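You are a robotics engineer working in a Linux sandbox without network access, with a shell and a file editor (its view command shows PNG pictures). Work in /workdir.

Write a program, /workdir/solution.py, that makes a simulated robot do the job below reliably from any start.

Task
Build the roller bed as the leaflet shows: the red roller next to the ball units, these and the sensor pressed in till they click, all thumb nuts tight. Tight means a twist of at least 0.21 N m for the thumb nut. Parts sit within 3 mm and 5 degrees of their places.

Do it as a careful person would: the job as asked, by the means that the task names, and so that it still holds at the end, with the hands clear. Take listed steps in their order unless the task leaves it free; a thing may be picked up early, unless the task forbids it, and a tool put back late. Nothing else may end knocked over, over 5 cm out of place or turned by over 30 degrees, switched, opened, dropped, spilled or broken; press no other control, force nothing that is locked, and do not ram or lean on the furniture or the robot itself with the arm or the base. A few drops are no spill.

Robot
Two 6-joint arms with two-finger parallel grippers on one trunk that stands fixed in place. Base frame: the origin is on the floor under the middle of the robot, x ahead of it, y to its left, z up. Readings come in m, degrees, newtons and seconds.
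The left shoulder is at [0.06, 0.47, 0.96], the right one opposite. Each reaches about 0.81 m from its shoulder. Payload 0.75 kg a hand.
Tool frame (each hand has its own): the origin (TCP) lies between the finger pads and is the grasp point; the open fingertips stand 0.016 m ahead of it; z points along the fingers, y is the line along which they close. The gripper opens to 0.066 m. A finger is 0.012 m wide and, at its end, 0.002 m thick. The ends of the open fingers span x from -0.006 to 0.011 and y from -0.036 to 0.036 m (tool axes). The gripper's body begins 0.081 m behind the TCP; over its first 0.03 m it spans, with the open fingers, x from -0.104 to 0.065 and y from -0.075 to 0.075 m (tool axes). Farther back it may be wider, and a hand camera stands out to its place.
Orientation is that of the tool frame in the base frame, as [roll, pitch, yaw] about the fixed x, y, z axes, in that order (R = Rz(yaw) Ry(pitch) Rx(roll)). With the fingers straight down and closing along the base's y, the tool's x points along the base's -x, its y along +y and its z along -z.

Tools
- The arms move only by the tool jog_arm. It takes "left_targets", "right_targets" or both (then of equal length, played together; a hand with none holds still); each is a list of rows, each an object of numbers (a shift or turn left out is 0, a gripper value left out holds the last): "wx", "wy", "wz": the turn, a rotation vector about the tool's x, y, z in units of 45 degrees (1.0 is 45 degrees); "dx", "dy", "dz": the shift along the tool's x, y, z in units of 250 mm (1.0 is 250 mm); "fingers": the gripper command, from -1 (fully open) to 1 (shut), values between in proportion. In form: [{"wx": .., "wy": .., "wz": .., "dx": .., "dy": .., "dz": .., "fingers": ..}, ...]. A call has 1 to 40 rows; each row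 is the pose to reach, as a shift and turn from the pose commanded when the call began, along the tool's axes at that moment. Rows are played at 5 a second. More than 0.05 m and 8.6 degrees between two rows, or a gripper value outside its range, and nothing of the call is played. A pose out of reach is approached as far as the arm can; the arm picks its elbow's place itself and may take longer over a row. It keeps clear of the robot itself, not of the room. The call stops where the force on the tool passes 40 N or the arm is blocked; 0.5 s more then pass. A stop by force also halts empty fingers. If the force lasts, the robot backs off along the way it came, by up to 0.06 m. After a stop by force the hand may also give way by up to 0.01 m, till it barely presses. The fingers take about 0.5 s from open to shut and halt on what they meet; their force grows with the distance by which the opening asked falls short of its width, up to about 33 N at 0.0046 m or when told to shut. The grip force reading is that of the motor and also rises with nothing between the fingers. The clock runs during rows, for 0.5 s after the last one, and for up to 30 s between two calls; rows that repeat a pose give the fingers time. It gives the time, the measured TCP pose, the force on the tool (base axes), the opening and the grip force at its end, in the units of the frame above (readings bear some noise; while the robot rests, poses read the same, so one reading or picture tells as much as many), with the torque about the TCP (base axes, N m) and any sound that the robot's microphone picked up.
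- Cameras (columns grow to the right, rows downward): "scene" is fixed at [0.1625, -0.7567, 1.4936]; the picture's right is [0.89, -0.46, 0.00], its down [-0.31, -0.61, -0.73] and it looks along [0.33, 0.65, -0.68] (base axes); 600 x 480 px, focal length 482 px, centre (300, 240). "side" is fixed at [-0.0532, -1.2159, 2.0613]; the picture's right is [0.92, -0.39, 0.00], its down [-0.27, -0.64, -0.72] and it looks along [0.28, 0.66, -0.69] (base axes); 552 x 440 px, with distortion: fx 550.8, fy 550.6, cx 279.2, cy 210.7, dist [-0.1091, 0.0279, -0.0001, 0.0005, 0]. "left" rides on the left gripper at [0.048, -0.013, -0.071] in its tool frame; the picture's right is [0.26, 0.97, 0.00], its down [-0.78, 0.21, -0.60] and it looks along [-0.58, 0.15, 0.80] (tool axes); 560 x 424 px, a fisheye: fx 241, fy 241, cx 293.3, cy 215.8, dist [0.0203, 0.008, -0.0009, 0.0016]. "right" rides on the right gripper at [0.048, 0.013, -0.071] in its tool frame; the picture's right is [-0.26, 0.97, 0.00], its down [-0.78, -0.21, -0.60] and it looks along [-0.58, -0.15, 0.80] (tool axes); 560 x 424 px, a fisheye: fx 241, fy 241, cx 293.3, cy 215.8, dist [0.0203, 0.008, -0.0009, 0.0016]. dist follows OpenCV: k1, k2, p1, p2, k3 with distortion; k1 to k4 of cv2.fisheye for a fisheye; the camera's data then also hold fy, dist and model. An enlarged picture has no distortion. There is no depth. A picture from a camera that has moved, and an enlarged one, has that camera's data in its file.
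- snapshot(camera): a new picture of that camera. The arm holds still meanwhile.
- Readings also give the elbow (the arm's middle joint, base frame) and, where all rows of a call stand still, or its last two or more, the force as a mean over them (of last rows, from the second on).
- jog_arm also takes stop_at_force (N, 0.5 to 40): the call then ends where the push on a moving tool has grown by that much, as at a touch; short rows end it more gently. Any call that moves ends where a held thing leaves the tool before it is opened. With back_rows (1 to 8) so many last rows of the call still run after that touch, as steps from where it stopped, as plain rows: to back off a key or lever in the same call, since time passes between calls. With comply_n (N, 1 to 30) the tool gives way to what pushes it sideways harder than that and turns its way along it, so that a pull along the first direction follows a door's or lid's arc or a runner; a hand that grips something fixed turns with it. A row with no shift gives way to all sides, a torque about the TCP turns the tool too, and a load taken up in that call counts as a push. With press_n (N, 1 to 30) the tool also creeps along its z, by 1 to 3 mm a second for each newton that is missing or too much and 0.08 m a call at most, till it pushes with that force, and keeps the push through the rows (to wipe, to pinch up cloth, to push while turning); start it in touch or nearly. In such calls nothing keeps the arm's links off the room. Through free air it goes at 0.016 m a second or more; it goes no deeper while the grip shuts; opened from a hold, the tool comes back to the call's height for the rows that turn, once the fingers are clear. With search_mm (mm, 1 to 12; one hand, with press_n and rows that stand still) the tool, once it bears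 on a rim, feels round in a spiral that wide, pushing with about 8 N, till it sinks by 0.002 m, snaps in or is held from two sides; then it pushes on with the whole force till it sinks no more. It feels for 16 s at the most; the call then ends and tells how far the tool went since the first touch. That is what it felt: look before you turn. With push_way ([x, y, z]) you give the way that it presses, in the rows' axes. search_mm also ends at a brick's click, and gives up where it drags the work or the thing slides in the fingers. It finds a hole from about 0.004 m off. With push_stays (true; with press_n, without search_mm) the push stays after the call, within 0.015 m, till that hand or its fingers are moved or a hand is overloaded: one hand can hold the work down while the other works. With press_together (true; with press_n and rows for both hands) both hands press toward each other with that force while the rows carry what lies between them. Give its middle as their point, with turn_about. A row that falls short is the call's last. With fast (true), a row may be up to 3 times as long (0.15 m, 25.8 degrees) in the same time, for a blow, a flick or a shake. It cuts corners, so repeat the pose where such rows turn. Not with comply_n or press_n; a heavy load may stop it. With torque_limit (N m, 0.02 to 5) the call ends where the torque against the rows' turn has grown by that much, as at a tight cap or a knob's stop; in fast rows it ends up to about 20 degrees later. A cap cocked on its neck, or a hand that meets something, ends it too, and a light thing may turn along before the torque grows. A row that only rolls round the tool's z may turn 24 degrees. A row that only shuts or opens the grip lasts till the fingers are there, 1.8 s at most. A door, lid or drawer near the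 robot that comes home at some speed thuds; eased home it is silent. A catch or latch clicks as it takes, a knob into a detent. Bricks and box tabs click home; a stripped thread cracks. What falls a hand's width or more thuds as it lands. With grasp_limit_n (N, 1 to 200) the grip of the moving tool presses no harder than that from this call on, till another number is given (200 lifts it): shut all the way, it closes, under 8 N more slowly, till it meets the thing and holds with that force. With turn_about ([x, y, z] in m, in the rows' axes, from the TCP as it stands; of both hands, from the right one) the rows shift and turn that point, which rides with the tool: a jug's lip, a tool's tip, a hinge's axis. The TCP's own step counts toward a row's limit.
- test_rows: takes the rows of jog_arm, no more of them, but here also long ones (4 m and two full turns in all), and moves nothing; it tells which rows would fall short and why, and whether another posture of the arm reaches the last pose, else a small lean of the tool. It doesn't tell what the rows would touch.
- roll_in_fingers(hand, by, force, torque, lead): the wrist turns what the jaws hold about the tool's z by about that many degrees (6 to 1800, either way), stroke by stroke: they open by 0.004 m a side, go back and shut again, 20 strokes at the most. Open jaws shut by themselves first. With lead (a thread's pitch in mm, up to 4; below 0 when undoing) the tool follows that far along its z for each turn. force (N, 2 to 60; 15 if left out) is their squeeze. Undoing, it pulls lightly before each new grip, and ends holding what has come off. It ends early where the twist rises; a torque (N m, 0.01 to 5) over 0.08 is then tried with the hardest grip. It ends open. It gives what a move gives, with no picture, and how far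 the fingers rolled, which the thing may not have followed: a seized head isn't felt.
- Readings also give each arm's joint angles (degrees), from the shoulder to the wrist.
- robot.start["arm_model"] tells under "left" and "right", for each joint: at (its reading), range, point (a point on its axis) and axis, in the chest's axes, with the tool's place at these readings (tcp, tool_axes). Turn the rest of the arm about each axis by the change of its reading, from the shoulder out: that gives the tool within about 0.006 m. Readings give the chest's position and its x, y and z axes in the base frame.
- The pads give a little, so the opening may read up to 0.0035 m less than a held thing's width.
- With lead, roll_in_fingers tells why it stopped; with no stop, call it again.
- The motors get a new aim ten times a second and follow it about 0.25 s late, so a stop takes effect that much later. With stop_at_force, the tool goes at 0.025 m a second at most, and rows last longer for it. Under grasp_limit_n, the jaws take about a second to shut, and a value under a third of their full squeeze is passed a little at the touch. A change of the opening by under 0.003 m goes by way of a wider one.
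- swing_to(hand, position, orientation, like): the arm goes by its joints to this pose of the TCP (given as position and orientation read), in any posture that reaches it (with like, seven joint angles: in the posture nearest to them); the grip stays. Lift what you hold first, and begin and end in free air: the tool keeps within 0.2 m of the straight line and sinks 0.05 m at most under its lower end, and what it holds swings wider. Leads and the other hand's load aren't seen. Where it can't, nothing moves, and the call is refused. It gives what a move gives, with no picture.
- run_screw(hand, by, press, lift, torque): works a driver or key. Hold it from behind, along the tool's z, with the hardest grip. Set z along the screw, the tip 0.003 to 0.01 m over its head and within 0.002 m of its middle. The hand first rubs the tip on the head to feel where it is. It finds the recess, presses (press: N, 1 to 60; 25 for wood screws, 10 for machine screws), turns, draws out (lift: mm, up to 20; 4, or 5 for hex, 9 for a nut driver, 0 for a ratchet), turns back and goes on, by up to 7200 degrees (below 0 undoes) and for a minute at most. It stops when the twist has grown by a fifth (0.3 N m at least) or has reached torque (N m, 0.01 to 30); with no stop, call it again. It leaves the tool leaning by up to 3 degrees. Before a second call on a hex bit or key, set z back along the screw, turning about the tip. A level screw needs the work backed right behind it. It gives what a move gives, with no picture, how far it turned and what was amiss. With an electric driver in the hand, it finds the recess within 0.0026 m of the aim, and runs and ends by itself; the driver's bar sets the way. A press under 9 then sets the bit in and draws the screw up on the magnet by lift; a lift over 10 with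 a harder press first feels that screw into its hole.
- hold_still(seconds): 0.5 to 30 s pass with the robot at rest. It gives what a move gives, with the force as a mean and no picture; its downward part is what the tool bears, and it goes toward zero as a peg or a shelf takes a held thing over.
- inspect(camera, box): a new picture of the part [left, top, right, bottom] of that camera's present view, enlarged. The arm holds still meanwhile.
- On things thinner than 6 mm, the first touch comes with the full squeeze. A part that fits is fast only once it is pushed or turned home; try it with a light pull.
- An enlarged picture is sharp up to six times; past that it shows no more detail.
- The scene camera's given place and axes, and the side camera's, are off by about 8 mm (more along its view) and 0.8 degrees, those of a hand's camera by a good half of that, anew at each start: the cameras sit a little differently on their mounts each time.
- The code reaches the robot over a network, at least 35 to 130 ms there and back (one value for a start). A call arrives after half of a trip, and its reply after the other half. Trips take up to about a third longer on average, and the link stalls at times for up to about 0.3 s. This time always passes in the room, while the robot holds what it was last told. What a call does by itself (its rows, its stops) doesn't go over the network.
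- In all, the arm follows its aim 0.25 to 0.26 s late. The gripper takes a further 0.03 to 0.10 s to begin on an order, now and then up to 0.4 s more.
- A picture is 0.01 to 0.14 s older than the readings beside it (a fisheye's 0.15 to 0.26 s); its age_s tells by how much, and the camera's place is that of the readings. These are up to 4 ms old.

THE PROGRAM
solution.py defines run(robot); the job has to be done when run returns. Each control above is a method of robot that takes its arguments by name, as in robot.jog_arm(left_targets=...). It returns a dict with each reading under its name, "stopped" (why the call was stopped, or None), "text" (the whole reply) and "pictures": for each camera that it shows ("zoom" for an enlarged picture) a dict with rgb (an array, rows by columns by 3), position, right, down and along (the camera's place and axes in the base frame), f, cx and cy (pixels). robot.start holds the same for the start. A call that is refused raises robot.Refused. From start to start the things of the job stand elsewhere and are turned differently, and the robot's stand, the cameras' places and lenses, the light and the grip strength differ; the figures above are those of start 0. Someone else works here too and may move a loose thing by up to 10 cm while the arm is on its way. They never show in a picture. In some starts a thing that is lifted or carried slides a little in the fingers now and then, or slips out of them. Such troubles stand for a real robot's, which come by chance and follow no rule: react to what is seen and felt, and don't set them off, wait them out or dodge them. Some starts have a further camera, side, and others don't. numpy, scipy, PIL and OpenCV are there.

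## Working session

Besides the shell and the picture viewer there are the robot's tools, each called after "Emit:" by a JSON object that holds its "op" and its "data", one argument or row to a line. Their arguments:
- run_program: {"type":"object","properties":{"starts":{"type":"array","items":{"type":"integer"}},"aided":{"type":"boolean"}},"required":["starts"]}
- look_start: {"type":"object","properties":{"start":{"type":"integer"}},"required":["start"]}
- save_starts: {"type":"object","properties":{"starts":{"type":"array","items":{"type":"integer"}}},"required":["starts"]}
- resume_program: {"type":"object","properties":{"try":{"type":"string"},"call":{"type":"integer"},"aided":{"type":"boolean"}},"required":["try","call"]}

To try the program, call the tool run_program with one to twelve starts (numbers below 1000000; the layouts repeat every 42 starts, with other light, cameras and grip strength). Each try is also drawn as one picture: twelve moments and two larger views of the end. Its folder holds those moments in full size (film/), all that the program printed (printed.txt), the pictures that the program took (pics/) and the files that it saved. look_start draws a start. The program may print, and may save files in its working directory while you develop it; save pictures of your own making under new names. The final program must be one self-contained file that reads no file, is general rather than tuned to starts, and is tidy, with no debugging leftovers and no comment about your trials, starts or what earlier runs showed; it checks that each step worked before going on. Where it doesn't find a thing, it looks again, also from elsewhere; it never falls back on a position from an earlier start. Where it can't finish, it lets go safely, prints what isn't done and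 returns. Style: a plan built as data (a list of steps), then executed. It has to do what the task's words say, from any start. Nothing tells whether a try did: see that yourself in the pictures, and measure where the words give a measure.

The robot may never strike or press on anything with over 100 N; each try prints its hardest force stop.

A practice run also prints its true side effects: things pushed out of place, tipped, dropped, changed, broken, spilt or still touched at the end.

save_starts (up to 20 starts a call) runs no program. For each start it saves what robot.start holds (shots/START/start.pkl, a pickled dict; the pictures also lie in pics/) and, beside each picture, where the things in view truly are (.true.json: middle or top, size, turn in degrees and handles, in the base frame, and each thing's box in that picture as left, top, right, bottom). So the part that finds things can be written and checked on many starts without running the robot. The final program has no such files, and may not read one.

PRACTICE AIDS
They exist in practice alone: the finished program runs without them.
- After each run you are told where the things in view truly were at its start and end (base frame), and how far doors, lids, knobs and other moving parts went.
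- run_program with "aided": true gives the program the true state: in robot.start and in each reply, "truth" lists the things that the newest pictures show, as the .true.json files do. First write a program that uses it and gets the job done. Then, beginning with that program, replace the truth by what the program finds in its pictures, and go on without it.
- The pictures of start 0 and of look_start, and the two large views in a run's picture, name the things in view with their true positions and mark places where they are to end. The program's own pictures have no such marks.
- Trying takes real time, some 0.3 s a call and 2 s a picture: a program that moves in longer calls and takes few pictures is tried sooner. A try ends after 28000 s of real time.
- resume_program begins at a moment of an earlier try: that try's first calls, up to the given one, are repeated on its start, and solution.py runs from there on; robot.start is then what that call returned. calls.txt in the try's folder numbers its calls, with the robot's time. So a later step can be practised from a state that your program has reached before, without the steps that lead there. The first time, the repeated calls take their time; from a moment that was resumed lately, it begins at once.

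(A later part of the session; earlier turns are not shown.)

```bash
cd /workdir && cat src/a_base.py src/c_arm.py
```

```text
"""Builds the roller bed: sensor, ball units, rollers, guide rails, thumb nuts."""
import collections
import contextlib
import copy
import functools
import itertools

import cv2
import numpy as np
from scipy.spatial.transform import Rotation

MM = 0.001
DEG = np.pi / 180
UP = np.array([0.0, 0.0, 1.0])
HANDS = ("left", "right")
BENCH = 0.74


# ---------------------------------------------------------------- geometry

def unit(v):
    return v / (np.linalg.norm(v, axis=-1, keepdims=True) + 1e-12)


def norm(v):
    return float(np.linalg.norm(v))


def level(v):
    return unit(np.array([v[0], v[1], 0.0]))


def heading(v):
    return float(np.arctan2(v[1], v[0]))


def wrap(angle, period=2 * np.pi):
    return (angle + period / 2) % period - period / 2


def rot_x(a):
    c, s = np.cos(a), np.sin(a)
    return np.array([[1.0, 0, 0], [0, c, -s], [0, s, c]])


def rot_y(a):
    c, s = np.cos(a), np.sin(a)
    return np.array([[c, 0, s], [0, 1.0, 0], [-s, 0, c]])


def rot_z(a):
    c, s = np.cos(a), np.sin(a)
    return np.array([[c, -s, 0], [s, c, 0], [0, 0, 1.0]])


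def rot(vector):
    return cv2.Rodrigues(np.asarray(vector, float))[0]


def rotvec(matrix):
    return Rotation.from_matrix(matrix[:3, :3]).as_rotvec()


def rot_between(a, b):
    axis = np.cross(a, b)
    return rot(unit(axis) * np.arctan2(norm(axis), a @ b))


def pose(position=(0, 0, 0), turn=None):
    T = np.eye(4)
    T[:3, 3] = position
    if turn is not None:
        T[:3, :3] = turn
    return T


def inv(T):
    return pose(-T[:3, :3].T @ T[:3, 3], T[:3, :3].T)


def apply(T, points):
    return np.asarray(points, float) @ T[:3, :3].T + T[:3, 3]


def shifted(T, by):
    return pose(T[:3, 3] + by, T[:3, :3])


def nudged(T, twist):
    """T shifted by twist[:3] and turned about its own origin by twist[3:]."""
    return pose(T[:3, 3] + twist[:3], rot(twist[3:]) @ T[:3, :3])


def twist_between(A, B):
    return np.r_[B[:3, 3] - A[:3, 3], rotvec(B[:3, :3] @ A[:3, :3].T)]


def turned_about(T, point, turn):
    return pose(point + turn @ (T[:3, 3] - point), turn @ T[:3, :3])


def axes_from(z, y):
    x = unit(np.cross(y, z))
    return np.column_stack([x, np.cross(unit(z), x), unit(z)])


# ---------------------------------------------------------------- arms

UPPER_ARM = np.array([0.05955, 0.0, 0.3])
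FOREARM = 0.3
WRIST_TO_TCP = 0.1997
JOINT_LOW = np.array([-100, -100, 18, -170, 10, -173]) * DEG
JOINT_HIGH = np.array([170, 69.5, 170, 170, 123, 173]) * DEG
PLAY = np.array([0.14, 0.3, 0.42, 0.18, 0.25, 0.18]) * DEG   # how far friction keeps a joint behind its command
LOADED_PLAY = np.array([0.0, 0.07, 0.0, 0.0, 0.0, 0.0]) * DEG
SAG = np.array([0.0, 0.15, 0.14, 0.0, 0.0, 0.0]) * DEG       # droop for each N m of the arm's own weight
STIFFNESS = np.array([78.0, 255, 227, 50, 120, 10.4])        # N m per radian
FULL_OPENING = 0.066
ROW_TIME = 0.2
LAST_RESORT = 30                                             # added to the cost of a pose that leaves little leeway
DOWN = rot_y(np.pi)
PAD = np.array([3.8, 0.0, 12.5]) * MM                        # where the fingertips pinch, in the tool frame


class Trouble(Exception):
    """A step did not work out."""


class Arm:
    """One arm. Its joint angles q are true ones: the readings plus the offsets found by calibration."""

    def __init__(self, robot, hand):
        self.robot, self.hand = robot, hand
        start = robot.start
        self.side = 1 if hand == "left" else -1
        self.signs = np.array([-self.side, 1, 1, -self.side, 1, -self.side])
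        self.shoulder = np.round(np.add(start["chest position"], start["arm_model"][hand]["point"][1]), 3)
        self.offsets = np.zeros(6)
        self.drift = np.zeros(3)
        self.load, self.tip = 0.0, PAD
        self.heard_click = False
        self.take(start)
        self.lens = View(start["pictures"][hand])
        self.mount = self.given_mount = inv(self.forward(self.read)) @ self.lens.pose
        self.command, self.anchored = self.forward(self.read), False

    def chain(self, q):
        """The tool's pose, and a point on and the direction of each joint's axis."""
        waist = rot_z(q[0])
        fore = waist @ rot_y(q[1] + q[2])
        wrist = fore @ rot_z(q[3]) @ rot_y(q[4])
        elbow = self.shoulder + waist @ rot_y(q[1]) @ UPPER_ARM
        centre = elbow + fore[:, 2] * FOREARM
        tool = pose(centre + wrist[:, 2] * WRIST_TO_TCP, wrist @ rot_z(q[5]))
        points = np.array([self.shoulder, self.shoulder, elbow, centre, centre, centre])
        return tool, points, np.array([UP, waist[:, 1], waist[:, 1], fore[:, 2], wrist[:, 1], wrist[:, 2]])

    def forward(self, q):
        return self.chain(q)[0]

    def jacobian(self, q, point=None):
        tool, points, axes = self.chain(q)
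        return np.vstack([np.cross(axes, (tool[:3, 3] if point is None else point) - points).T, axes.T])

    def weight_torques(self, q):
        tool, points, axes = self.chain(q)
        torques = np.zeros(6)
        for mass, centre, n in ((0.8, 0.3 * points[1] + 0.7 * points[2], 2),
                                (0.75, 0.4 * points[2] + 0.6 * points[3], 3),
                                (0.75, apply(tool, (-0.012, 0, -0.11)), 6)):
            lever = centre - points[:n]
            torques[:n] += 9.81 * mass * (lever[:, 0] * axes[:n, 1] - lever[:, 1] * axes[:n, 0])
        return torques

    def solve_all(self, poses):
        """The joint angles for each of many tool poses; not-a-number where one is out of reach."""
        x, y, z = (poses[:, :3, 3] - poses[:, :3, 2] * WRIST_TO_TCP - self.shoulder).T
        upper, crook = norm(UPPER_ARM), np.arctan2(UPPER_ARM[0], UPPER_ARM[2])
        cosine = np.clip((x * x + y * y + z * z - upper ** 2 - FOREARM ** 2) / (2 * upper * FOREARM), -1, 1)
        waist, bend = np.arctan2(y, x), np.arccos(cosine)
        lean = np.arctan2(np.hypot(x, y), z) - np.arctan2(FOREARM * np.sin(bend), upper + FOREARM * cosine)
        c, s, cf, sf = np.cos(waist), np.sin(waist), np.cos(lean + bend), np.sin(lean + bend)
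        to_forearm = np.array([[c * cf, s * cf, -sf], [-s, c, 0 * c], [c * sf, s * sf, cf]]).transpose(2, 0, 1)
        M = to_forearm @ poses[:, :3, :3]
        q = np.column_stack([waist, lean - crook, bend + crook, np.arctan2(M[:, 1, 2], M[:, 0, 2]),
                             np.arccos(np.clip(M[:, 2, 2], -1, 1)), np.arctan2(M[:, 2, 1], -M[:, 2, 0])])
        q[np.any((q - self.offsets < JOINT_LOW) | (q - self.offsets > JOINT_HIGH), axis=1)] = np.nan
        return q

    def solve(self, T):
        q = self.solve_all(T[None])[0]
        return None if np.isnan(q[0]) else q

    def strain(self, poses):
        """How awkward each pose is for the arm; infinite where too little leeway is left."""
        q = self.solve_all(poses) / DEG
        with np.errstate(invalid="ignore"):
            excess = np.column_stack([(q[:, 1] - 56.5) / 10.3, (50 - q[:, 2]) / 20, (q[:, 2] - 140) / 20,
                                      (np.abs(q[:, 3]) - 100) / 55, (45 - q[:, 4]) / 25, (q[:, 4] - 100) / 16,
                                      (np.abs(q[:, 5]) - 125) / 40])
            cost = (np.maximum(excess, 0) ** 2).sum(1) + np.abs(q[:, 3]) / 250 + np.abs(q[:, 5]) / 400
            return np.where(excess.max(1) < 1.15, cost + LAST_RESORT * (excess.max(1) > 1), np.inf)

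    def take(self, reply):
        """Notes a reply's readings; the pose read sharpens the rounded joint angles."""
        def reading(name):
            return reply[f"{self.hand}_{name}"]
        rough = np.delete(reading("joint angles"), 2) * self.signs * DEG
        seen = pose(reading("position"), Rotation.from_euler("xyz", reading("orientation"), degrees=True).as_matrix())
        weights = np.repeat([6.0, 1.0], 3)
        A = np.vstack([self.jacobian(rough) * weights[:, None], np.eye(6)])
        gap = twist_between(self.forward(rough), seen) * weights
        self.read = rough + np.linalg.lstsq(A, np.r_[gap, np.zeros(6)], rcond=None)[0]
        self.opening = reading("opening")
        self.force = np.array(reply.get(f"{self.hand}_mean force", reading("wrist_force")), float)  # dev
        self.torque = np.array(reading("torque"), float)  # dev
        self.reply = reply
        self.heard_click |= "snap" in reply["text"]

    @property
    def q(self):
        return self.read + self.offsets

    @property
    def tool(self):
        return self.forward(self.q)

    def aim(self, q, push=None):
        """The command under which the joints rest at q free of friction, pushing with a wrench at the TCP."""
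        wrench = np.r_[0, 0, self.load, 0, 0, 0] + (0 if push is None else push)
        return q - self.offsets - SAG * self.weight_torques(q) + self.jacobian(q).T @ wrench / STIFFNESS

    def force_for(self, shift):
        """The force that it takes to hold the TCP back by that shift."""
        lever = self.jacobian(self.q)[:3]
        return norm(np.linalg.solve(lever / STIFFNESS @ lever.T, shift))

    def joints_for(self, T):
        """The joint angles for a pose; if it lies just out of reach, the tool is leant a little about its tip."""
        outward = unit(np.cross(T[:3, 2], level(T[:3, 3] - self.shoulder) - 0.5 * UP))
        for lean in np.arange(0, 6.1, 0.5) * DEG:
            q = self.solve(turned_about(T, apply(T, self.tip), rot(outward * lean)))
            if q is not None:
                return q
        dbg("unreachable", T[:3, 3], T[:3, 2], self.q / DEG)
        raise Trouble(f"a pose is out of the {self.hand} arm's reach")

    def along(self, path, opening=None, push=None, rest=1):
        """Commands that lead the joints along a path, ahead of their friction, and leave them relaxed."""
        commands, last, lead = [], self.q, np.zeros(6)
        for q in path:
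            lead = np.clip(lead + (q - last) / (0.06 * DEG), -1, 1)
            commands.append((self.aim(q, push) + lead * (PLAY + LOADED_PLAY * abs(self.weight_torques(q))), opening))
            last = q
        return commands + [commands[-1]] * rest + [(self.aim(last, push), opening)] * (rest > 0)

    def line(self, T, steps, begin=None):
        """Joint angles along the straight way to a pose."""
        begin = self.tool if begin is None else begin
        way = twist_between(begin, T)
        return [self.joints_for(nudged(begin, way * k / steps)) for k in range(1, steps + 1)]

    def steps_to(self, T, speed):
        way = twist_between(self.tool, T)
        return int(max(norm(way[:3]) / (speed * ROW_TIME), norm(way[3:]) / (7 * DEG))) + 1

    def miss(self, T):
        """How far the tip, the point of the hand or its load that matters, is from where this pose puts it."""
        return apply(T, self.tip) - apply(self.tool, self.tip)

    def anchor(self):
        """Makes the commanded pose known again after a stop. The hand has to be in free air."""
        if not self.anchored:
            self.swing(self.aim(self.q))

    def swing(self, joints):
        T = self.forward(joints)
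        self.take(self.robot.swing_to(
            hand=self.hand, position=T[:3, 3].tolist(), like=np.insert(joints * self.signs / DEG, 2, 0).tolist(),
            orientation=Rotation.from_matrix(T[:3, :3]).as_euler("xyz", degrees=True).tolist()))
        self.anchored, self.drift = not self.reply["stopped"], np.zeros(3)
        self.command = T if self.anchored else self.forward(self.read)

    def look(self, at=None, radius=0.05):
        """A picture of the hand camera; with at, an enlarged one of that radius round that point."""
        camera = self.tool @ self.mount
        if at is None:
            picture = self.robot.snapshot(camera=self.hand)["pictures"][self.hand]
        else:
            self.lens.pose = camera
            half = np.clip(self.lens.focal[0] * np.arctan2(radius, norm(at - camera[:3, 3])), 45, 150)
            size = np.array(self.lens.usable.shape[::-1])
            middle = np.clip(self.lens.project(at), half, size - half)
            box = [int(v) for v in np.r_[middle - half, middle + half]]
            picture = self.robot.inspect(camera=self.hand, box=box)["pictures"]["zoom"]
        view = View(picture)
        view.pose, view.read = camera, self.read
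        for piece in finger_pieces(self.opening, 1.0):
            view.blank(apply(self.tool, piece))
        return view


def play(commands, **options):
    """Plays lists of (joint command, opening), one for each arm, as rows. Returns why it was stopped."""
    arms = list(commands)
    most = (25.5 if options.get("fast") else 8.55) * DEG
    rows, last = [], [arm.command for arm in arms]
    for stage in zip(*commands.values()):
        goals = [shifted(arm.forward(joints), arm.drift) for arm, (joints, _) in zip(arms, stage)]
        ways = [twist_between(a, b) for a, b in zip(last, goals)]
        n = int(max(max(norm(way[:3]) / 0.048, norm(way[3:]) / (0.96 * most)) for way in ways)) + 1
        rows += [[(nudged(a, way * k / n), opening) for a, way, (_, opening) in zip(last, ways, stage)]
                 for k in range(1, n + 1)]
        last = goals
    while rows:
        moves = np.array([[twist_between(np.eye(4), inv(arm.command) @ goal) for arm, (goal, _) in zip(arms, row)]
                          for row in rows[:40]])
        jumps = np.linalg.norm(np.diff(moves[:, :, 3:], axis=0), axis=2).max(1, initial=0) > most
        count = 1 + int(np.argmax(np.r_[jumps, True]))
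        targets = {f"{arm.hand}_targets": [as_row(moves[k, i], rows[k][i][1]) for k in range(count)]
                   for i, arm in enumerate(arms)}
        reply = arms[0].robot.jog_arm(**targets, **options)
        for arm, (goal, _) in zip(arms, rows[count - 1]):
            arm.take(reply)
            arm.command = goal
            if reply["stopped"]:
                arm.command, arm.drift, arm.anchored = arm.forward(arm.read), np.zeros(3), False
        if reply["stopped"]:
            return reply["stopped"]
        rows = rows[count:]
    return None


def as_row(move, opening):
    row = dict(zip(("dx", "dy", "dz", "wx", "wy", "wz"), np.r_[move[:3] / 0.25, move[3:] / (45 * DEG)].tolist()))
    if opening is not None:
        row["fingers"] = float(np.clip(1 - 2 * opening / FULL_OPENING, -1, 1))
    return row


def move(commands, **options):
    stopped = play(commands, **options)
    if stopped:
        raise Trouble(stopped)


def glide(goals, speed=0.05, opening=None, push=None, rest=2):
    """Moves each tool straight to its goal."""
    steps = max(arm.steps_to(T, speed) for arm, T in goals.items())
    move({arm: arm.along(arm.line(T, steps), opening, push, rest) for arm, T in goals.items()})


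def rub(goals, push, phase):
    """Slides each tool to and fro through its goal under a push, so that what it holds drops in where it fits."""
    a = np.linspace(0, np.pi, 36)[1:]
    petals = 2.8 * MM * np.sin(5 * a)[:, None] * np.c_[np.cos(a + phase), np.sin(a + phase), 0 * a]
    glide(goals, 0.012, push=push, rest=1)
    move({arm: arm.along([arm.joints_for(shifted(T, by / max(1, arm.force_for(by) / 10))) for by in petals], push=push)
          for arm, T in goals.items()})


def set_fingers(arms, opening, rows=3, **options):
    move({arm: [(arm.aim(arm.q), opening)] * rows for arm in arms}, **options)


def settle(goals, across=0.6 * MM, upward=1.5 * MM, tries=6):
    """Corrects arms in free air till each tip is read that near its goal; later tries ask for less."""
    for k in range(tries):
        commands, leeway = {}, max(1, k / 5)
        for arm, T in goals.items():
            miss = arm.miss(T)
            if norm(miss[:2]) > leeway * across or abs(miss[2]) > upward:
                arm.drift = np.clip(arm.drift + 0.3 * miss, -4 * MM, 4 * MM)
                commands[arm] = arm.along([arm.joints_for(T)], rest=2)
        if not commands:
            break
        move(commands)


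def hull_points(corners, n=6):
    """Points on all lines between the corners of a convex body, in metres."""
    corners = np.array(corners, float) * MM
    i, j = np.triu_indices(len(corners), 1)
    return (corners[i] + (corners[j] - corners[i]) * np.linspace(0, 1, n)[:, None, None]).reshape(-1, 3)


# A finger's sections from the tip back, in mm of the tool frame: z, x from and to, y beyond half the opening.
FINGER = [(16, -1.1, 8.7, 0.1, 1.9), (-5, -8.7, 13, 2.2, 10.8), (-25, -16, 17, 4.2, 19.7),
          (-42, -22.3, 21, 6, 24), (-50, -26, 28, 6.5, 25), (-60, -26, 28, 6.5, 25), (-81, -22, 18, 7, 26)]


def finger_pieces(opening, grow=0.0):
    return [hull_points([(x, side * (opening / MM / 2 + y), z + grow) for z, x0, x1, y0, y1 in pair
                         for x in (x0 - grow, x1 + grow) for y in (y0 - grow, y1 + grow)], 4)
            for side in (-1, 1) for pair in zip(FINGER, FINGER[1:])]


def finger_outline(opening):
    shape = Shape(2)
    for side in (-1, 1):
        inner = [(x0, side * (opening / MM / 2 + y0), z) for z, x0, _, y0, _ in FINGER[:4]]
        outer = [(x1, side * (opening / MM / 2 + y1), z) for z, _, x1, _, y1 in FINGER[:3]]
        shape.lines((outer[0][0], *inner[0][1:]), *inner)
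        shape.lines(*outer)
    return shape


@functools.lru_cache(maxsize=None)
def hand_points(opening_mm):
    """Points on the hand in the tool frame, and the berth that each is given."""
    table = np.array(FINGER[::-1])
    fingers = []
    for z in np.r_[16:-14:-3, -14:-82:-8]:
        x0, x1, y0, y1 = (np.interp(z, table[:, 0], table[:, k]) for k in range(1, 5))
        fingers += [(x, side * (opening_mm / 2 + y), z) for x in np.linspace(x0, x1, 3 if z > 5 else 5)
                    for y in (y0, y1) for side in (-1, 1)]
    body = np.vstack([box_points((-30, 25), (-75, 75), (-110, -81), 20), box_points((40, 65), (-27, 27), (-92, -66)),
                      box_points((-115, 20), (-22, 22), (-150, -100), 25),
                      box_points((-35, 35), (-35, 35), (-235, -150), 40)])
    fingers = np.array(fingers) * MM
    return np.vstack([fingers, body]), np.r_[0.03 * (0.016 - fingers[:, 2]), np.full(len(body), 3 * MM)]
```

```bash
cd /workdir && cat src/d_shapes.py src/h_plan.py
```

```text
# ---------------------------------------------------------------- the parts (mm; the frame's x points at its block)

SLOTS = [84, 32, -20, -72, -124]
STUD_X, STUD_Y, STUD_TOP = 150, 72, 72
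WALL_TOP, BLOCK_TOP, HOLE_X, HOLE_Y = 45, 34, 140, 36
STEM, AXLE_HEIGHT, RAIL_HEIGHT = 10, 38, 14
NUT_SEAT, THREAD, LOBES = WALL_TOP + RAIL_HEIGHT, 6, 8


def frame_shape():
    shape = Shape(5)
    shape.box((-180, 180), (-95, 95), (0, 6))
    shape.rectangle((-180, 180), (-95, 95), 6)
    shape.box((112, 168), (-61, 61), (6, BLOCK_TOP))
    for x in (112, 168):
        for z in (6, BLOCK_TOP):
            shape.lines((x, -61, z), (x, 61, z))
    ends = [-170] + [x + side * 4.5 for x in SLOTS[::-1] for side in (-1, 1)] + [170]
    for side in (-1, 1):
        ys = (side * 61, side * 83)
        shape.box((-170, 170), ys, (6, BLOCK_TOP))
        shape.rectangle((-170, 170), ys, 6)
        for x in (-170, 170):
            for y in ys:
                shape.lines((x, y, 6), (x, y, BLOCK_TOP))
        for a, b in zip(ends[::2], ends[1::2]):
            shape.box((a, b), ys, (BLOCK_TOP - 1, WALL_TOP - 1.8))
            shape.box((a + 1.7, b - 1.7), ys, (BLOCK_TOP, WALL_TOP))
            shape.rectangle((a + 1.7, b - 1.7), ys, WALL_TOP)
            for x in (a, b):
                shape.lines((x, ys[0], BLOCK_TOP), (x, ys[0], WALL_TOP - 1.8), (x, ys[1], WALL_TOP - 1.8),
                            (x, ys[1], BLOCK_TOP))
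        for x in SLOTS:
            shape.rectangle((x - 4.5, x + 4.5), ys, BLOCK_TOP)
        for x in (-STUD_X, STUD_X):
            shape.cylinder(2.7, WALL_TOP, STUD_TOP, x, side * STUD_Y)
            shape.circle(2.2, STUD_TOP, x, side * STUD_Y)
    shape.spacing = 1.5 * MM
    for y, r in ((-HOLE_Y, 9.2), (0, 6.1), (HOLE_Y, 9.2)):
        shape.circle(r, BLOCK_TOP, HOLE_X, y)
    return shape


def nut_shape():
    shape = Shape(1.2)
    a = np.linspace(0, 2 * np.pi, 65)
    r = 13.13 + 0.87 * np.cos(LOBES * a)
    for z in (4.25, 17):
        shape.lines(*np.c_[r * np.cos(a), r * np.sin(a), z + 0 * a])
    shape.cylinder(13.1, 4.25, 17, outline=False)
    shape.cylinder(8.6, 0, 4.25)
    for r, z in ((3.3, 17), (3.3, 0), (8.6, 0.4), (8.6, 4.2)):
        shape.circle(r, z)
    return shape


def sensor_shape():
    shape = Shape(1.2)
    shape.cylinder(9, 10, 25.3)
    shape.cylinder(6, 0, 10)
    for r, z in ((5, 0), (6, 9.95), (9, 10), (9, 25.3), (8.1, 26.1), (4.95, 26.4)):
        shape.circle(r, z)
    return shape


def ball_unit_shape():
    shape = Shape(1.2)
    shape.cylinder(12, 10, 19.85)
    shape.cylinder(9, 1, 10)
    for r, z0, z1 in ((8, 0, 1), (7.85, 19.85, 22.6), (5, 22.6, 28.6)):
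        shape.cylinder(r, z0, z1, outline=False)
    for r, z in ((8, 0), (9, 9.95), (12, 10), (12, 19.85), (7.85, 22.6)):
        shape.circle(r, z)
    shape.balls.append((22.3 * MM, 7.7 * MM))
    return shape


def roller_shape():
    shape = Shape(2.5)
    shape.cylinder(16, -59.2, 59.2)
    for side in (-1, 1):
        shape.cylinder(3.8, *sorted((side * 59.2, side * 75.3)))
        for r, z in ((16, 59.2), (14.4, 60.2), (3.8, 60.6), (3, 76)):
            shape.circle(r, side * z)
    return shape


def rail_shape():
    shape = Shape(3)
    shape.box((-162, 162), (-10, 10), (0, 14))
    shape.box((-165, 165), (-7, 7), (0, 14))
    for z in (0.2, 13.8):
        shape.rounded(165, 10, 4, z)
    for x in (-STUD_X, STUD_X):
        shape.circle(3.5, 14, x)
    return shape


def rail_ends():
    """Only the edges that run across a rail: those of its ends and holes."""
    shape = rail_shape()
    across = np.abs(shape.tangents[:, 0]) < 0.8
    shape.points, shape.tangents = shape.points[across], shape.tangents[across]
    return shape


def board_shape():
    shape = Shape(5)
    shape.box((-101, 101), (-70, 70), (0, 16))
    shape.box((-105, 105), (-66, 66), (0, 16))
    for z in (0, 16):
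        shape.rounded(105, 70, 8, z)
    for x, r in ((-60, 10), (0, 7), (60, 10)):
        shape.circle(r, 16, x, 35)
    return shape


def rest_shape():
    shape = Shape(5)
    shape.box((-122.5, 122.5), (-65, 65), (0, 5))
    shape.rounded(122.5, 65, 8, 5)
    for side in (-1, 1):
        for x in np.arange(-125, 126, 50):
            shape.box(np.clip((x - 12, x + 12), -117, 117), (side * 38, side * 50), (5, 11))
    return shape


def leaflet_shape():
    """The origin is the middle of its front foot; x points to its back."""
    shape = Shape(8)
    shape.lines((0, -210, 1), (0, 210, 1), (125, 210, 265), (125, -210, 265), (0, -210, 1))
    for k in range(12):
        shape.box((125 * (k + 1) / 12, 193), (-210, 210), (265 * k / 12, 265 * (k + 1) / 12))
    return shape


def backdrop_shape():
    """The wall behind the bench with its bins, from the middle of the frame and with a margin."""
    shape = Shape(8)
    shape.box((380, 420), (-900, 900), (0, 700))
    shape.box((260, 420), (-900, 900), (180, 700))
    return shape


def deck_shape():
    """The deck that the arms stand on, from the robot's origin and with a margin."""
    shape = Shape(8)
    shape.box((60, 183), (-620, 620), (700, 838))
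    return shape


class Kind:
    """A sort of thing: its shape, how many there are, the colour and width of its first solid, and its weight."""

    def __init__(self, name, shape, count=1, colour=GREY, width=0.0, weight=0.0):
        self.name, self.shape, self.count, self.colour = name, shape, count, colour
        self.width, self.weight = width * MM, weight
        self.solids = shape.solids()
        self.skin = np.vstack(self.solids)
        self.low, self.high = self.skin.min(0), self.skin.max(0)
        self.middle = (self.low + self.high) / 2
        self.radius = float(np.linalg.norm(self.skin - self.middle, axis=1).max())


FRAME = Kind("frame", frame_shape())
BOARD = Kind("board", board_shape())
REST = Kind("roller rest", rest_shape())
LEAFLET = Kind("leaflet", leaflet_shape())
BACKDROP = Kind("backdrop", backdrop_shape())
DECK = Kind("deck", deck_shape())
SENSOR = Kind("sensor", sensor_shape(), 1, YELLOW, 18, 0.2)
BALL_UNIT = Kind("ball unit", ball_unit_shape(), 2, GREY, 24, 0.5)
NUT = Kind("thumb nut", nut_shape(), 4, BLUE, 27, 0.2)
RED_ROLLER = Kind("red roller", roller_shape(), 1, RED, 31.5, 1.5)
STEEL_ROLLER = Kind("steel roller", RED_ROLLER.shape, 4, GREY, 31.5, 1.5)
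RAIL = Kind("guide rail", rail_shape(), 2, GREY, 20, 1.0)
RAIL_ENDS = rail_ends()
PEGS, ROLLERS = (SENSOR, BALL_UNIT), (RED_ROLLER, STEEL_ROLLER)
SMALL = (NUT, *PEGS)


class Thing:
    def __init__(self, kind, T):
        self.kind, self.pose, self.built_in, self.tries = kind, T, False, 0

    @property
    def middle(self):
        return apply(self.pose, self.kind.middle)

    @property
    def axis(self):
        return self.pose[:3, 2 if self.kind in SMALL + ROLLERS else 0]

    def distance(self, points, within=0.03):
        """The points' distances from the thing, as far as they are under the given one."""
        own, distances = apply(inv(self.pose), points), np.full(len(points), within)
        near = np.all((own > self.kind.low - within) & (own < self.kind.high + within), axis=1)
        if near.any():
            distances[near] = np.minimum(self.kind.shape.distance(own[near]), within)
        return distances


# ---------------------------------------------------------------- choosing grips

SPIN_STEP = 7.5
SPINS = np.array([pose(turn=rot_z(a * DEG)) for a in np.arange(0, 360, SPIN_STEP)])
END_OVER_END = pose(turn=rot_x(np.pi))
LEVEL_AXIS = rot_x(np.pi / 2)
RELAY_COST, SHORT_GRIP_COST = 2.5, 1.5
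FINGER_BENEATH = 13 * MM     # how far a fingertip reaches under a rail that is held by its edges


class Seat:
    """A place for a thing (mm, in the frame's axes), and the heights above it at which the thing may catch."""

    def __init__(self, position, turn=None, ledges=()):
        self.pose, self.ledges = pose(np.multiply(position, MM), turn), [ledge * MM for ledge in ledges]
        self.holder = None


def hole(y):
    return Seat((HOLE_X, y, BLOCK_TOP - STEM), None, [STEM])


def slot(x):
    return Seat((x, 0, AXLE_HEIGHT), LEVEL_AXIS, [22])


def grip_on(kind, slant, short=False):
    """The tool's pose in the axes of a round thing that it grips at a slant (degrees) to the thing's axis.

    A roller may be gripped short of its middle, for more reach."""
    turn = leaning(0, slant * DEG)
    if kind in ROLLERS:
        return pinch((2 * turn[:, 2] - 22 * np.sign(turn[2, 2]) * UP if short else 4 * turn[:, 2]) * MM, turn)
    low, high = kind.shape.cylinders[0][3:]
    c, s = np.cos(slant * DEG), np.sin(slant * DEG)
    corner = (3.5 + 3.5 * abs(c) + 4.9 * abs(s)) * MM
    return pinch(UP * (low + corner if c > 0.55 else high - corner - MM if c < -0.55 else (low + high) / 2), turn)


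class RailGrip:
    """A way to hold one end of a rail (mm and degrees): the tool's pose in the rail's axes, and its drawbacks.

    For more reach the jaws are set skew, or canted so far that they take two opposite edges."""

    def __init__(self, side, x, lean, flip, skew=0, cant=0, shallow=0):
        self.by_edges = cant >= 30
        self.way = dict(x=x, l=lean, f=flip, s=skew, c=cant, h=shallow)  # dev
        self.width = (24.4 if self.by_edges else 20 / np.cos(skew * DEG) ** 1.5) * MM
        self.cost = ((skew / 11) ** 2 + abs(x - 130) / 80 + shallow * (1 + skew / 8)
                     + (not flip) * max(lean - 30, 0) / 4
                     + (3 + ((cant - 35) / 8) ** 2 if self.by_edges else (cant / 10) ** 2))
        y, z = (1, 6) if self.by_edges else (0, 8.5 + 2.5 * min(lean / 35, 1) + shallow)
        turn = rot_x(cant * DEG) @ leaning((side * (skew - 90) + 90) * DEG, lean * DEG) @ rot_z(flip * DEG)
        self.pose = pinch(np.array([-side * x, y, z]) * MM, turn)


@functools.lru_cache(maxsize=None)
def grips_on_rail(side, sliding):
    """All ways to hold that end of a rail which keep the hand off the other one."""
    cants = (0, -12, 12, -20, 20) if sliding else (0,)
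    ways = [dict(x=x, cant=cant) for x in (155, 140, 125, 105) for cant in cants]
    ways += [dict(x=155, skew=skew) for skew in (8, 15, 20, 25)]
    ways += [dict(way, shallow=2.6) for way in ways]
    ways += [dict(x=x, cant=cant) for x in (156, 150) for cant in (30, 35, 40, 43)]
    grips = [RailGrip(side, lean=lean, flip=flip, **way)
             for way in ways for lean in range(0, 56, 5) for flip in (0, 180)]
    return [grip for grip in grips if (side * apply(grip.pose, hand_points(30)[0])[:, 0]).max() < -0.02]


def backed(T, distance):
    """The tool's pose drawn upward, as straight as the jaws allow."""
    return shifted(T, distance * unit(UP - T[:3, 1] * T[2, 1]))


def spun(kind, T, grip, either_end):
    """The tool poses that hold a round thing so, all round its axis."""
    if abs(T[2, 2]) < 0.99:
        T = pose(T[:3, 3], axes_from(T[:3, 2], np.cross(UP, T[:3, 2])))
    ends = [np.eye(4), END_OVER_END] if either_end and kind in ROLLERS else [np.eye(4)]
    return np.concatenate([T @ end @ SPINS @ grip for end in ends])


class Planner(Lookout):
    """Works out how a thing is to be gripped, and where it has to be set down on its way."""

    def crowding(self, T, thing, width=None):
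        """How cramped the open hand is round a thing (infinite if there is no room), and the opening to use."""
        for gap, least, extra in ((5.5, 1.0, 0), (3.5, 1.0, 1.0), (2.0, -0.5, LAST_RESORT)):
            opening = (width or thing.kind.width) + 2 * gap * MM
            points, berth = hand_points(round(opening / MM))
            gaps = self.gaps(np.vstack([apply(T, points), apply(backed(T, 0.02), points)]), [thing]) - np.tile(berth, 2)
            if gaps.min() > least * MM:
                return extra + np.log1p(0.25 * np.exp(-gaps / (3 * MM)).sum()), opening
            if gaps.min() < -4 * MM:
                break
        return np.inf, None

    def effort(self, arm, poses, level_jaws=True):
        """The cost of many tool poses, obstacles aside."""
        raised = poses.copy()
        raised[:, 2, 3] += 0.04
        lean = np.arccos(-0.999999 * poses[:, 2, 2]) / DEG
        roll = np.abs(np.arcsin(0.999999 * poses[:, 2, 1])) / DEG * level_jaws
        cost = arm.strain(poses) + 0.2 * arm.strain(raised) + (lean / 55) ** 2 + (roll / 28) ** 2
        return np.where((lean < 64) & (roll < 39), cost + LAST_RESORT * ((lean > 56) | (roll > 32)), np.inf)

    def best_of(self, arm, poses, thing):
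        """Cost, pose and opening of the best among many tool poses at a thing."""
        best, efforts = (np.inf, None, None), self.effort(arm, poses)
        for k in np.argsort(efforts):
            if efforts[k] + 0.2 >= best[0]:
                break
            cost, opening = self.crowding(poses[k], thing)
            if efforts[k] + cost < best[0]:
                best = efforts[k] + cost, poses[k], opening
        return best

    def grips(self, thing, T, either_end=True):
        """For each arm and grip that will do, the best way to have the hand round the thing at this pose."""
        kind, table = thing.kind, {}
        for arm, slant, short in itertools.product(self.arms, range(-175, 181, 5), (False, True)):
            if (25 * short <= abs(abs(slant) - 90) <= 45) if kind in ROLLERS else not short:
                cost, tool, opening = self.best_of(arm, spun(kind, T, grip_on(kind, slant, short), either_end), thing)
                if cost < np.inf:
                    table[arm, slant, short] = cost + SHORT_GRIP_COST * short, tool, opening
        return table

    def free_places(self, thing, turns, handy):
        """For each way to turn a thing, its pose on a spot of the bench that is near a handy place and has room."""
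        kind, step, places = thing.kind, 5 * MM, []
        steps = grid(0.28, 0.6, step).reshape(113, -1, 3)
        spots = np.r_[self.frame[:2, 3], BENCH] + steps
        room = np.min([t.distance(spots.reshape(-1, 3) + 0.008 * UP, 0.04) for t in self.standing([thing])], axis=0)
        on_bench = (np.abs(steps[..., 0] + 0.025) < 0.16) & (np.abs(steps[..., 1]) < 0.52)
        for turn in turns:
            outline = np.round((kind.skin - kind.middle) @ turn[1::-1].T / step).astype(np.int32)
            footprint = cv2.fillConvexPoly(np.zeros((41, 41), np.uint8), cv2.convexHull(outline + 20), 1)
            least = cv2.erode(room.reshape(on_bench.shape), footprint) * on_bench
            best = np.argmin(np.linalg.norm(spots[..., :2] - handy, axis=-1) - 8 * least + 9 * (least < 0.012))
            places.append(laid(kind, turn, spots.reshape(-1, 3)[best]))
        return places

    def stations(self, thing):
        """Seats on free parts of the bench where a thing can be set down and gripped anew."""
        turns = [rot_z(a * DEG) @ LEVEL_AXIS for a in range(0, 180 if thing.kind in ROLLERS else 360, 45)]
        places = [inv(self.frame) @ T for handy in ((0.25, 0), (0.42, 0.36 * np.sign(thing.middle[1])))
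                  for T in self.free_places(thing, turns + [np.eye(3)] * (thing.kind in SMALL), handy)]
        return [Seat(T[:3, 3] / MM, T[:3, :3]) for T in places]

    def bridges(self, roller):
        """Seats across the two rails that lie before the frame, where one hand can leave a roller for the other."""
        seats, y = [], -165
        for x in range(-160, 161, 40):
            seat = Seat((x, y, RAIL_HEIGHT + 16), LEVEL_AXIS)
            halves = [np.array([self.on_frame(x + aside, y + end * d, RAIL_HEIGHT) for d in range(12, 56, 4)])
                      for end in (-1, 1) for aside in (-30, 30)]
            room = self.gaps(apply(self.frame @ seat.pose, roller.kind.skin) + 8 * MM * UP, [roller]).min()
            if room > 4 * MM and all(self.gaps(half, [roller]).min() < 2 * MM for half in halves):
                seats.append(seat)
        return seats

    def over_free_spot(self, arm):
        """A tool pose, leaning as now, that has the held thing a little above a free part of the bench."""
        thing, in_hand = self.held[arm]
        turns = (SPINS @ arm.tool @ in_hand)[:, :3, :3]
        for handy in ((0.42, 0.25), (0.42, 0.45), (0.55, 0.4), (0.35, 0.1)):
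            poses = np.array(self.free_places(thing, turns, np.multiply(handy, (1, arm.side))))
            cost, T, _ = self.best_of(arm, pose(6 * MM * UP) @ poses @ inv(in_hand), thing)
            if cost < LAST_RESORT:
                return shifted(T, 0.015 * UP)
        raise Trouble(f"there is no room to lay the {thing.kind.name} down")

    def next_leg(self, thing, goals, legs_so_far):
        """Arm, tool pose and opening for picking a thing up, and the seat to take it to next."""
        def leg(before, after):
            return min(((before[key][0] + after[key][0], key) for key in before if key in after),
                       key=lambda item: item[0], default=(np.inf, None))

        here = self.grips(thing, thing.pose, False)
        tables = {goal: self.grips(thing, self.frame @ goal.pose) for goal in goals}
        to_go, relay = dict.fromkeys(goals, 0.0), RELAY_COST * (1 + legs_so_far)
        if here and min(leg(here, table)[0] for table in tables.values()) > relay + 1.5:
            stops = self.stations(thing) + (self.bridges(thing) if thing.kind in ROLLERS else [])
            stops = [seat for seat in stops if not self.may_hide_a_part(apply(self.frame, seat.pose[:3, 3]))]
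            for seat in stops:
                tables[seat], to_go[seat] = self.grips(thing, self.frame @ seat.pose), np.inf
            for seat in 3 * stops:
                to_go[seat] = relay + min(leg(tables[seat], tables[other])[0] + to_go[other] for other in tables)
        seat = min(tables, key=lambda seat: leg(here, tables[seat])[0] + to_go[seat])
        cost, key = leg(here, tables[seat])
        if cost + to_go[seat] == np.inf:
            dbg("no leg", len(here), [len(t) for t in tables.values()], thing.pose)
            raise Trouble(f"there is no room to grip the {thing.kind.name}")
        dbg("leg", thing.kind.name, key[0].hand, key[1], "short" * key[2], "cost %.1f+%.1f" % (here[key][0], tables[seat][key][0]), "then %.1f" % to_go[seat], seat.pose[:3, 3] / MM, seat.pose[:3, 2])
        return key[0], here[key][1], here[key][2], seat

    def rail_grip(self, arm, rail, poses, sliding=False):
        """Cost, tool pose in the rail's axes and opening of a grip that serves one arm at all these poses."""
        grips, best = grips_on_rail(arm.side, sliding), (np.inf, None, None)
        own, by_edges = np.array([grip.pose for grip in grips]), np.array([grip.by_edges for grip in grips])
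        tools = np.array([T @ own for T in poses])
        tools[-1, :, 2, 3] += FINGER_BENEATH * by_edges
        efforts = [grip.cost for grip in grips] + sum(self.effort(arm, stage, ~by_edges) for stage in tools)
        for share in (0.25, 0.5, 0.75):
            on_the_way = nudged(poses[0], share * twist_between(poses[0], poses[-1]))
            efforts[arm.strain(on_the_way @ own) == np.inf] = np.inf
        for k in np.argsort(efforts):
            if efforts[k] >= best[0]:
                break
            costs, openings = zip(*(self.crowding(T, rail, grips[k].width) for T in tools[:, k]))
            if efforts[k] + sum(costs) < best[0]:
                best = efforts[k] + sum(costs), own[k], min(openings)
                way = grips[k].way  # dev
        if poses[0] is rail.pose: dbg("rail grip", arm.hand, best[0] < np.inf and way, "%.1f" % best[0])
        return best

    def rail_grips(self, rail, poses):
        """The cost of carrying a rail through these poses with both hands, and each hand's grip and opening."""
        costs, grips, openings = zip(*(self.rail_grip(arm, rail, poses) for arm in self.arms))
        return sum(costs), dict(zip(self.arms, zip(grips, openings)))

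    def strokes(self, nut, seated):
        """Arm, grip and range of spin (degrees) in which a nut on its stud is best turned."""
        best, T = (np.inf,), pose(seated[:3, 3])
        for arm in self.arms:
            for slant in (*range(-10, 51, 5), 52, 54):
                poses = T @ SPINS @ grip_on(NUT, slant)
                costs = [effort + self.crowding(P, nut)[0] if effort < np.inf else effort
                         for P, effort in zip(poses, self.effort(arm, poses))]
                for first in range(len(SPINS)):
                    for steps in (3, 9, 15, 21, 27):
                        cost = max((costs + costs)[first:first + steps + 1]) + 25 / steps
                        if cost < best[0]:
                            best = cost, arm, grip_on(NUT, slant), SPIN_STEP * first, SPIN_STEP * (first + steps)
        if best[0] == np.inf:
            raise Trouble("there is no room to turn the nut")
        dbg("strokes", best[1].hand, "%.1f slant %.0f" % (best[0], np.arcsin(best[2][0, 2]) / DEG), best[3:])
        return best[1:]
```

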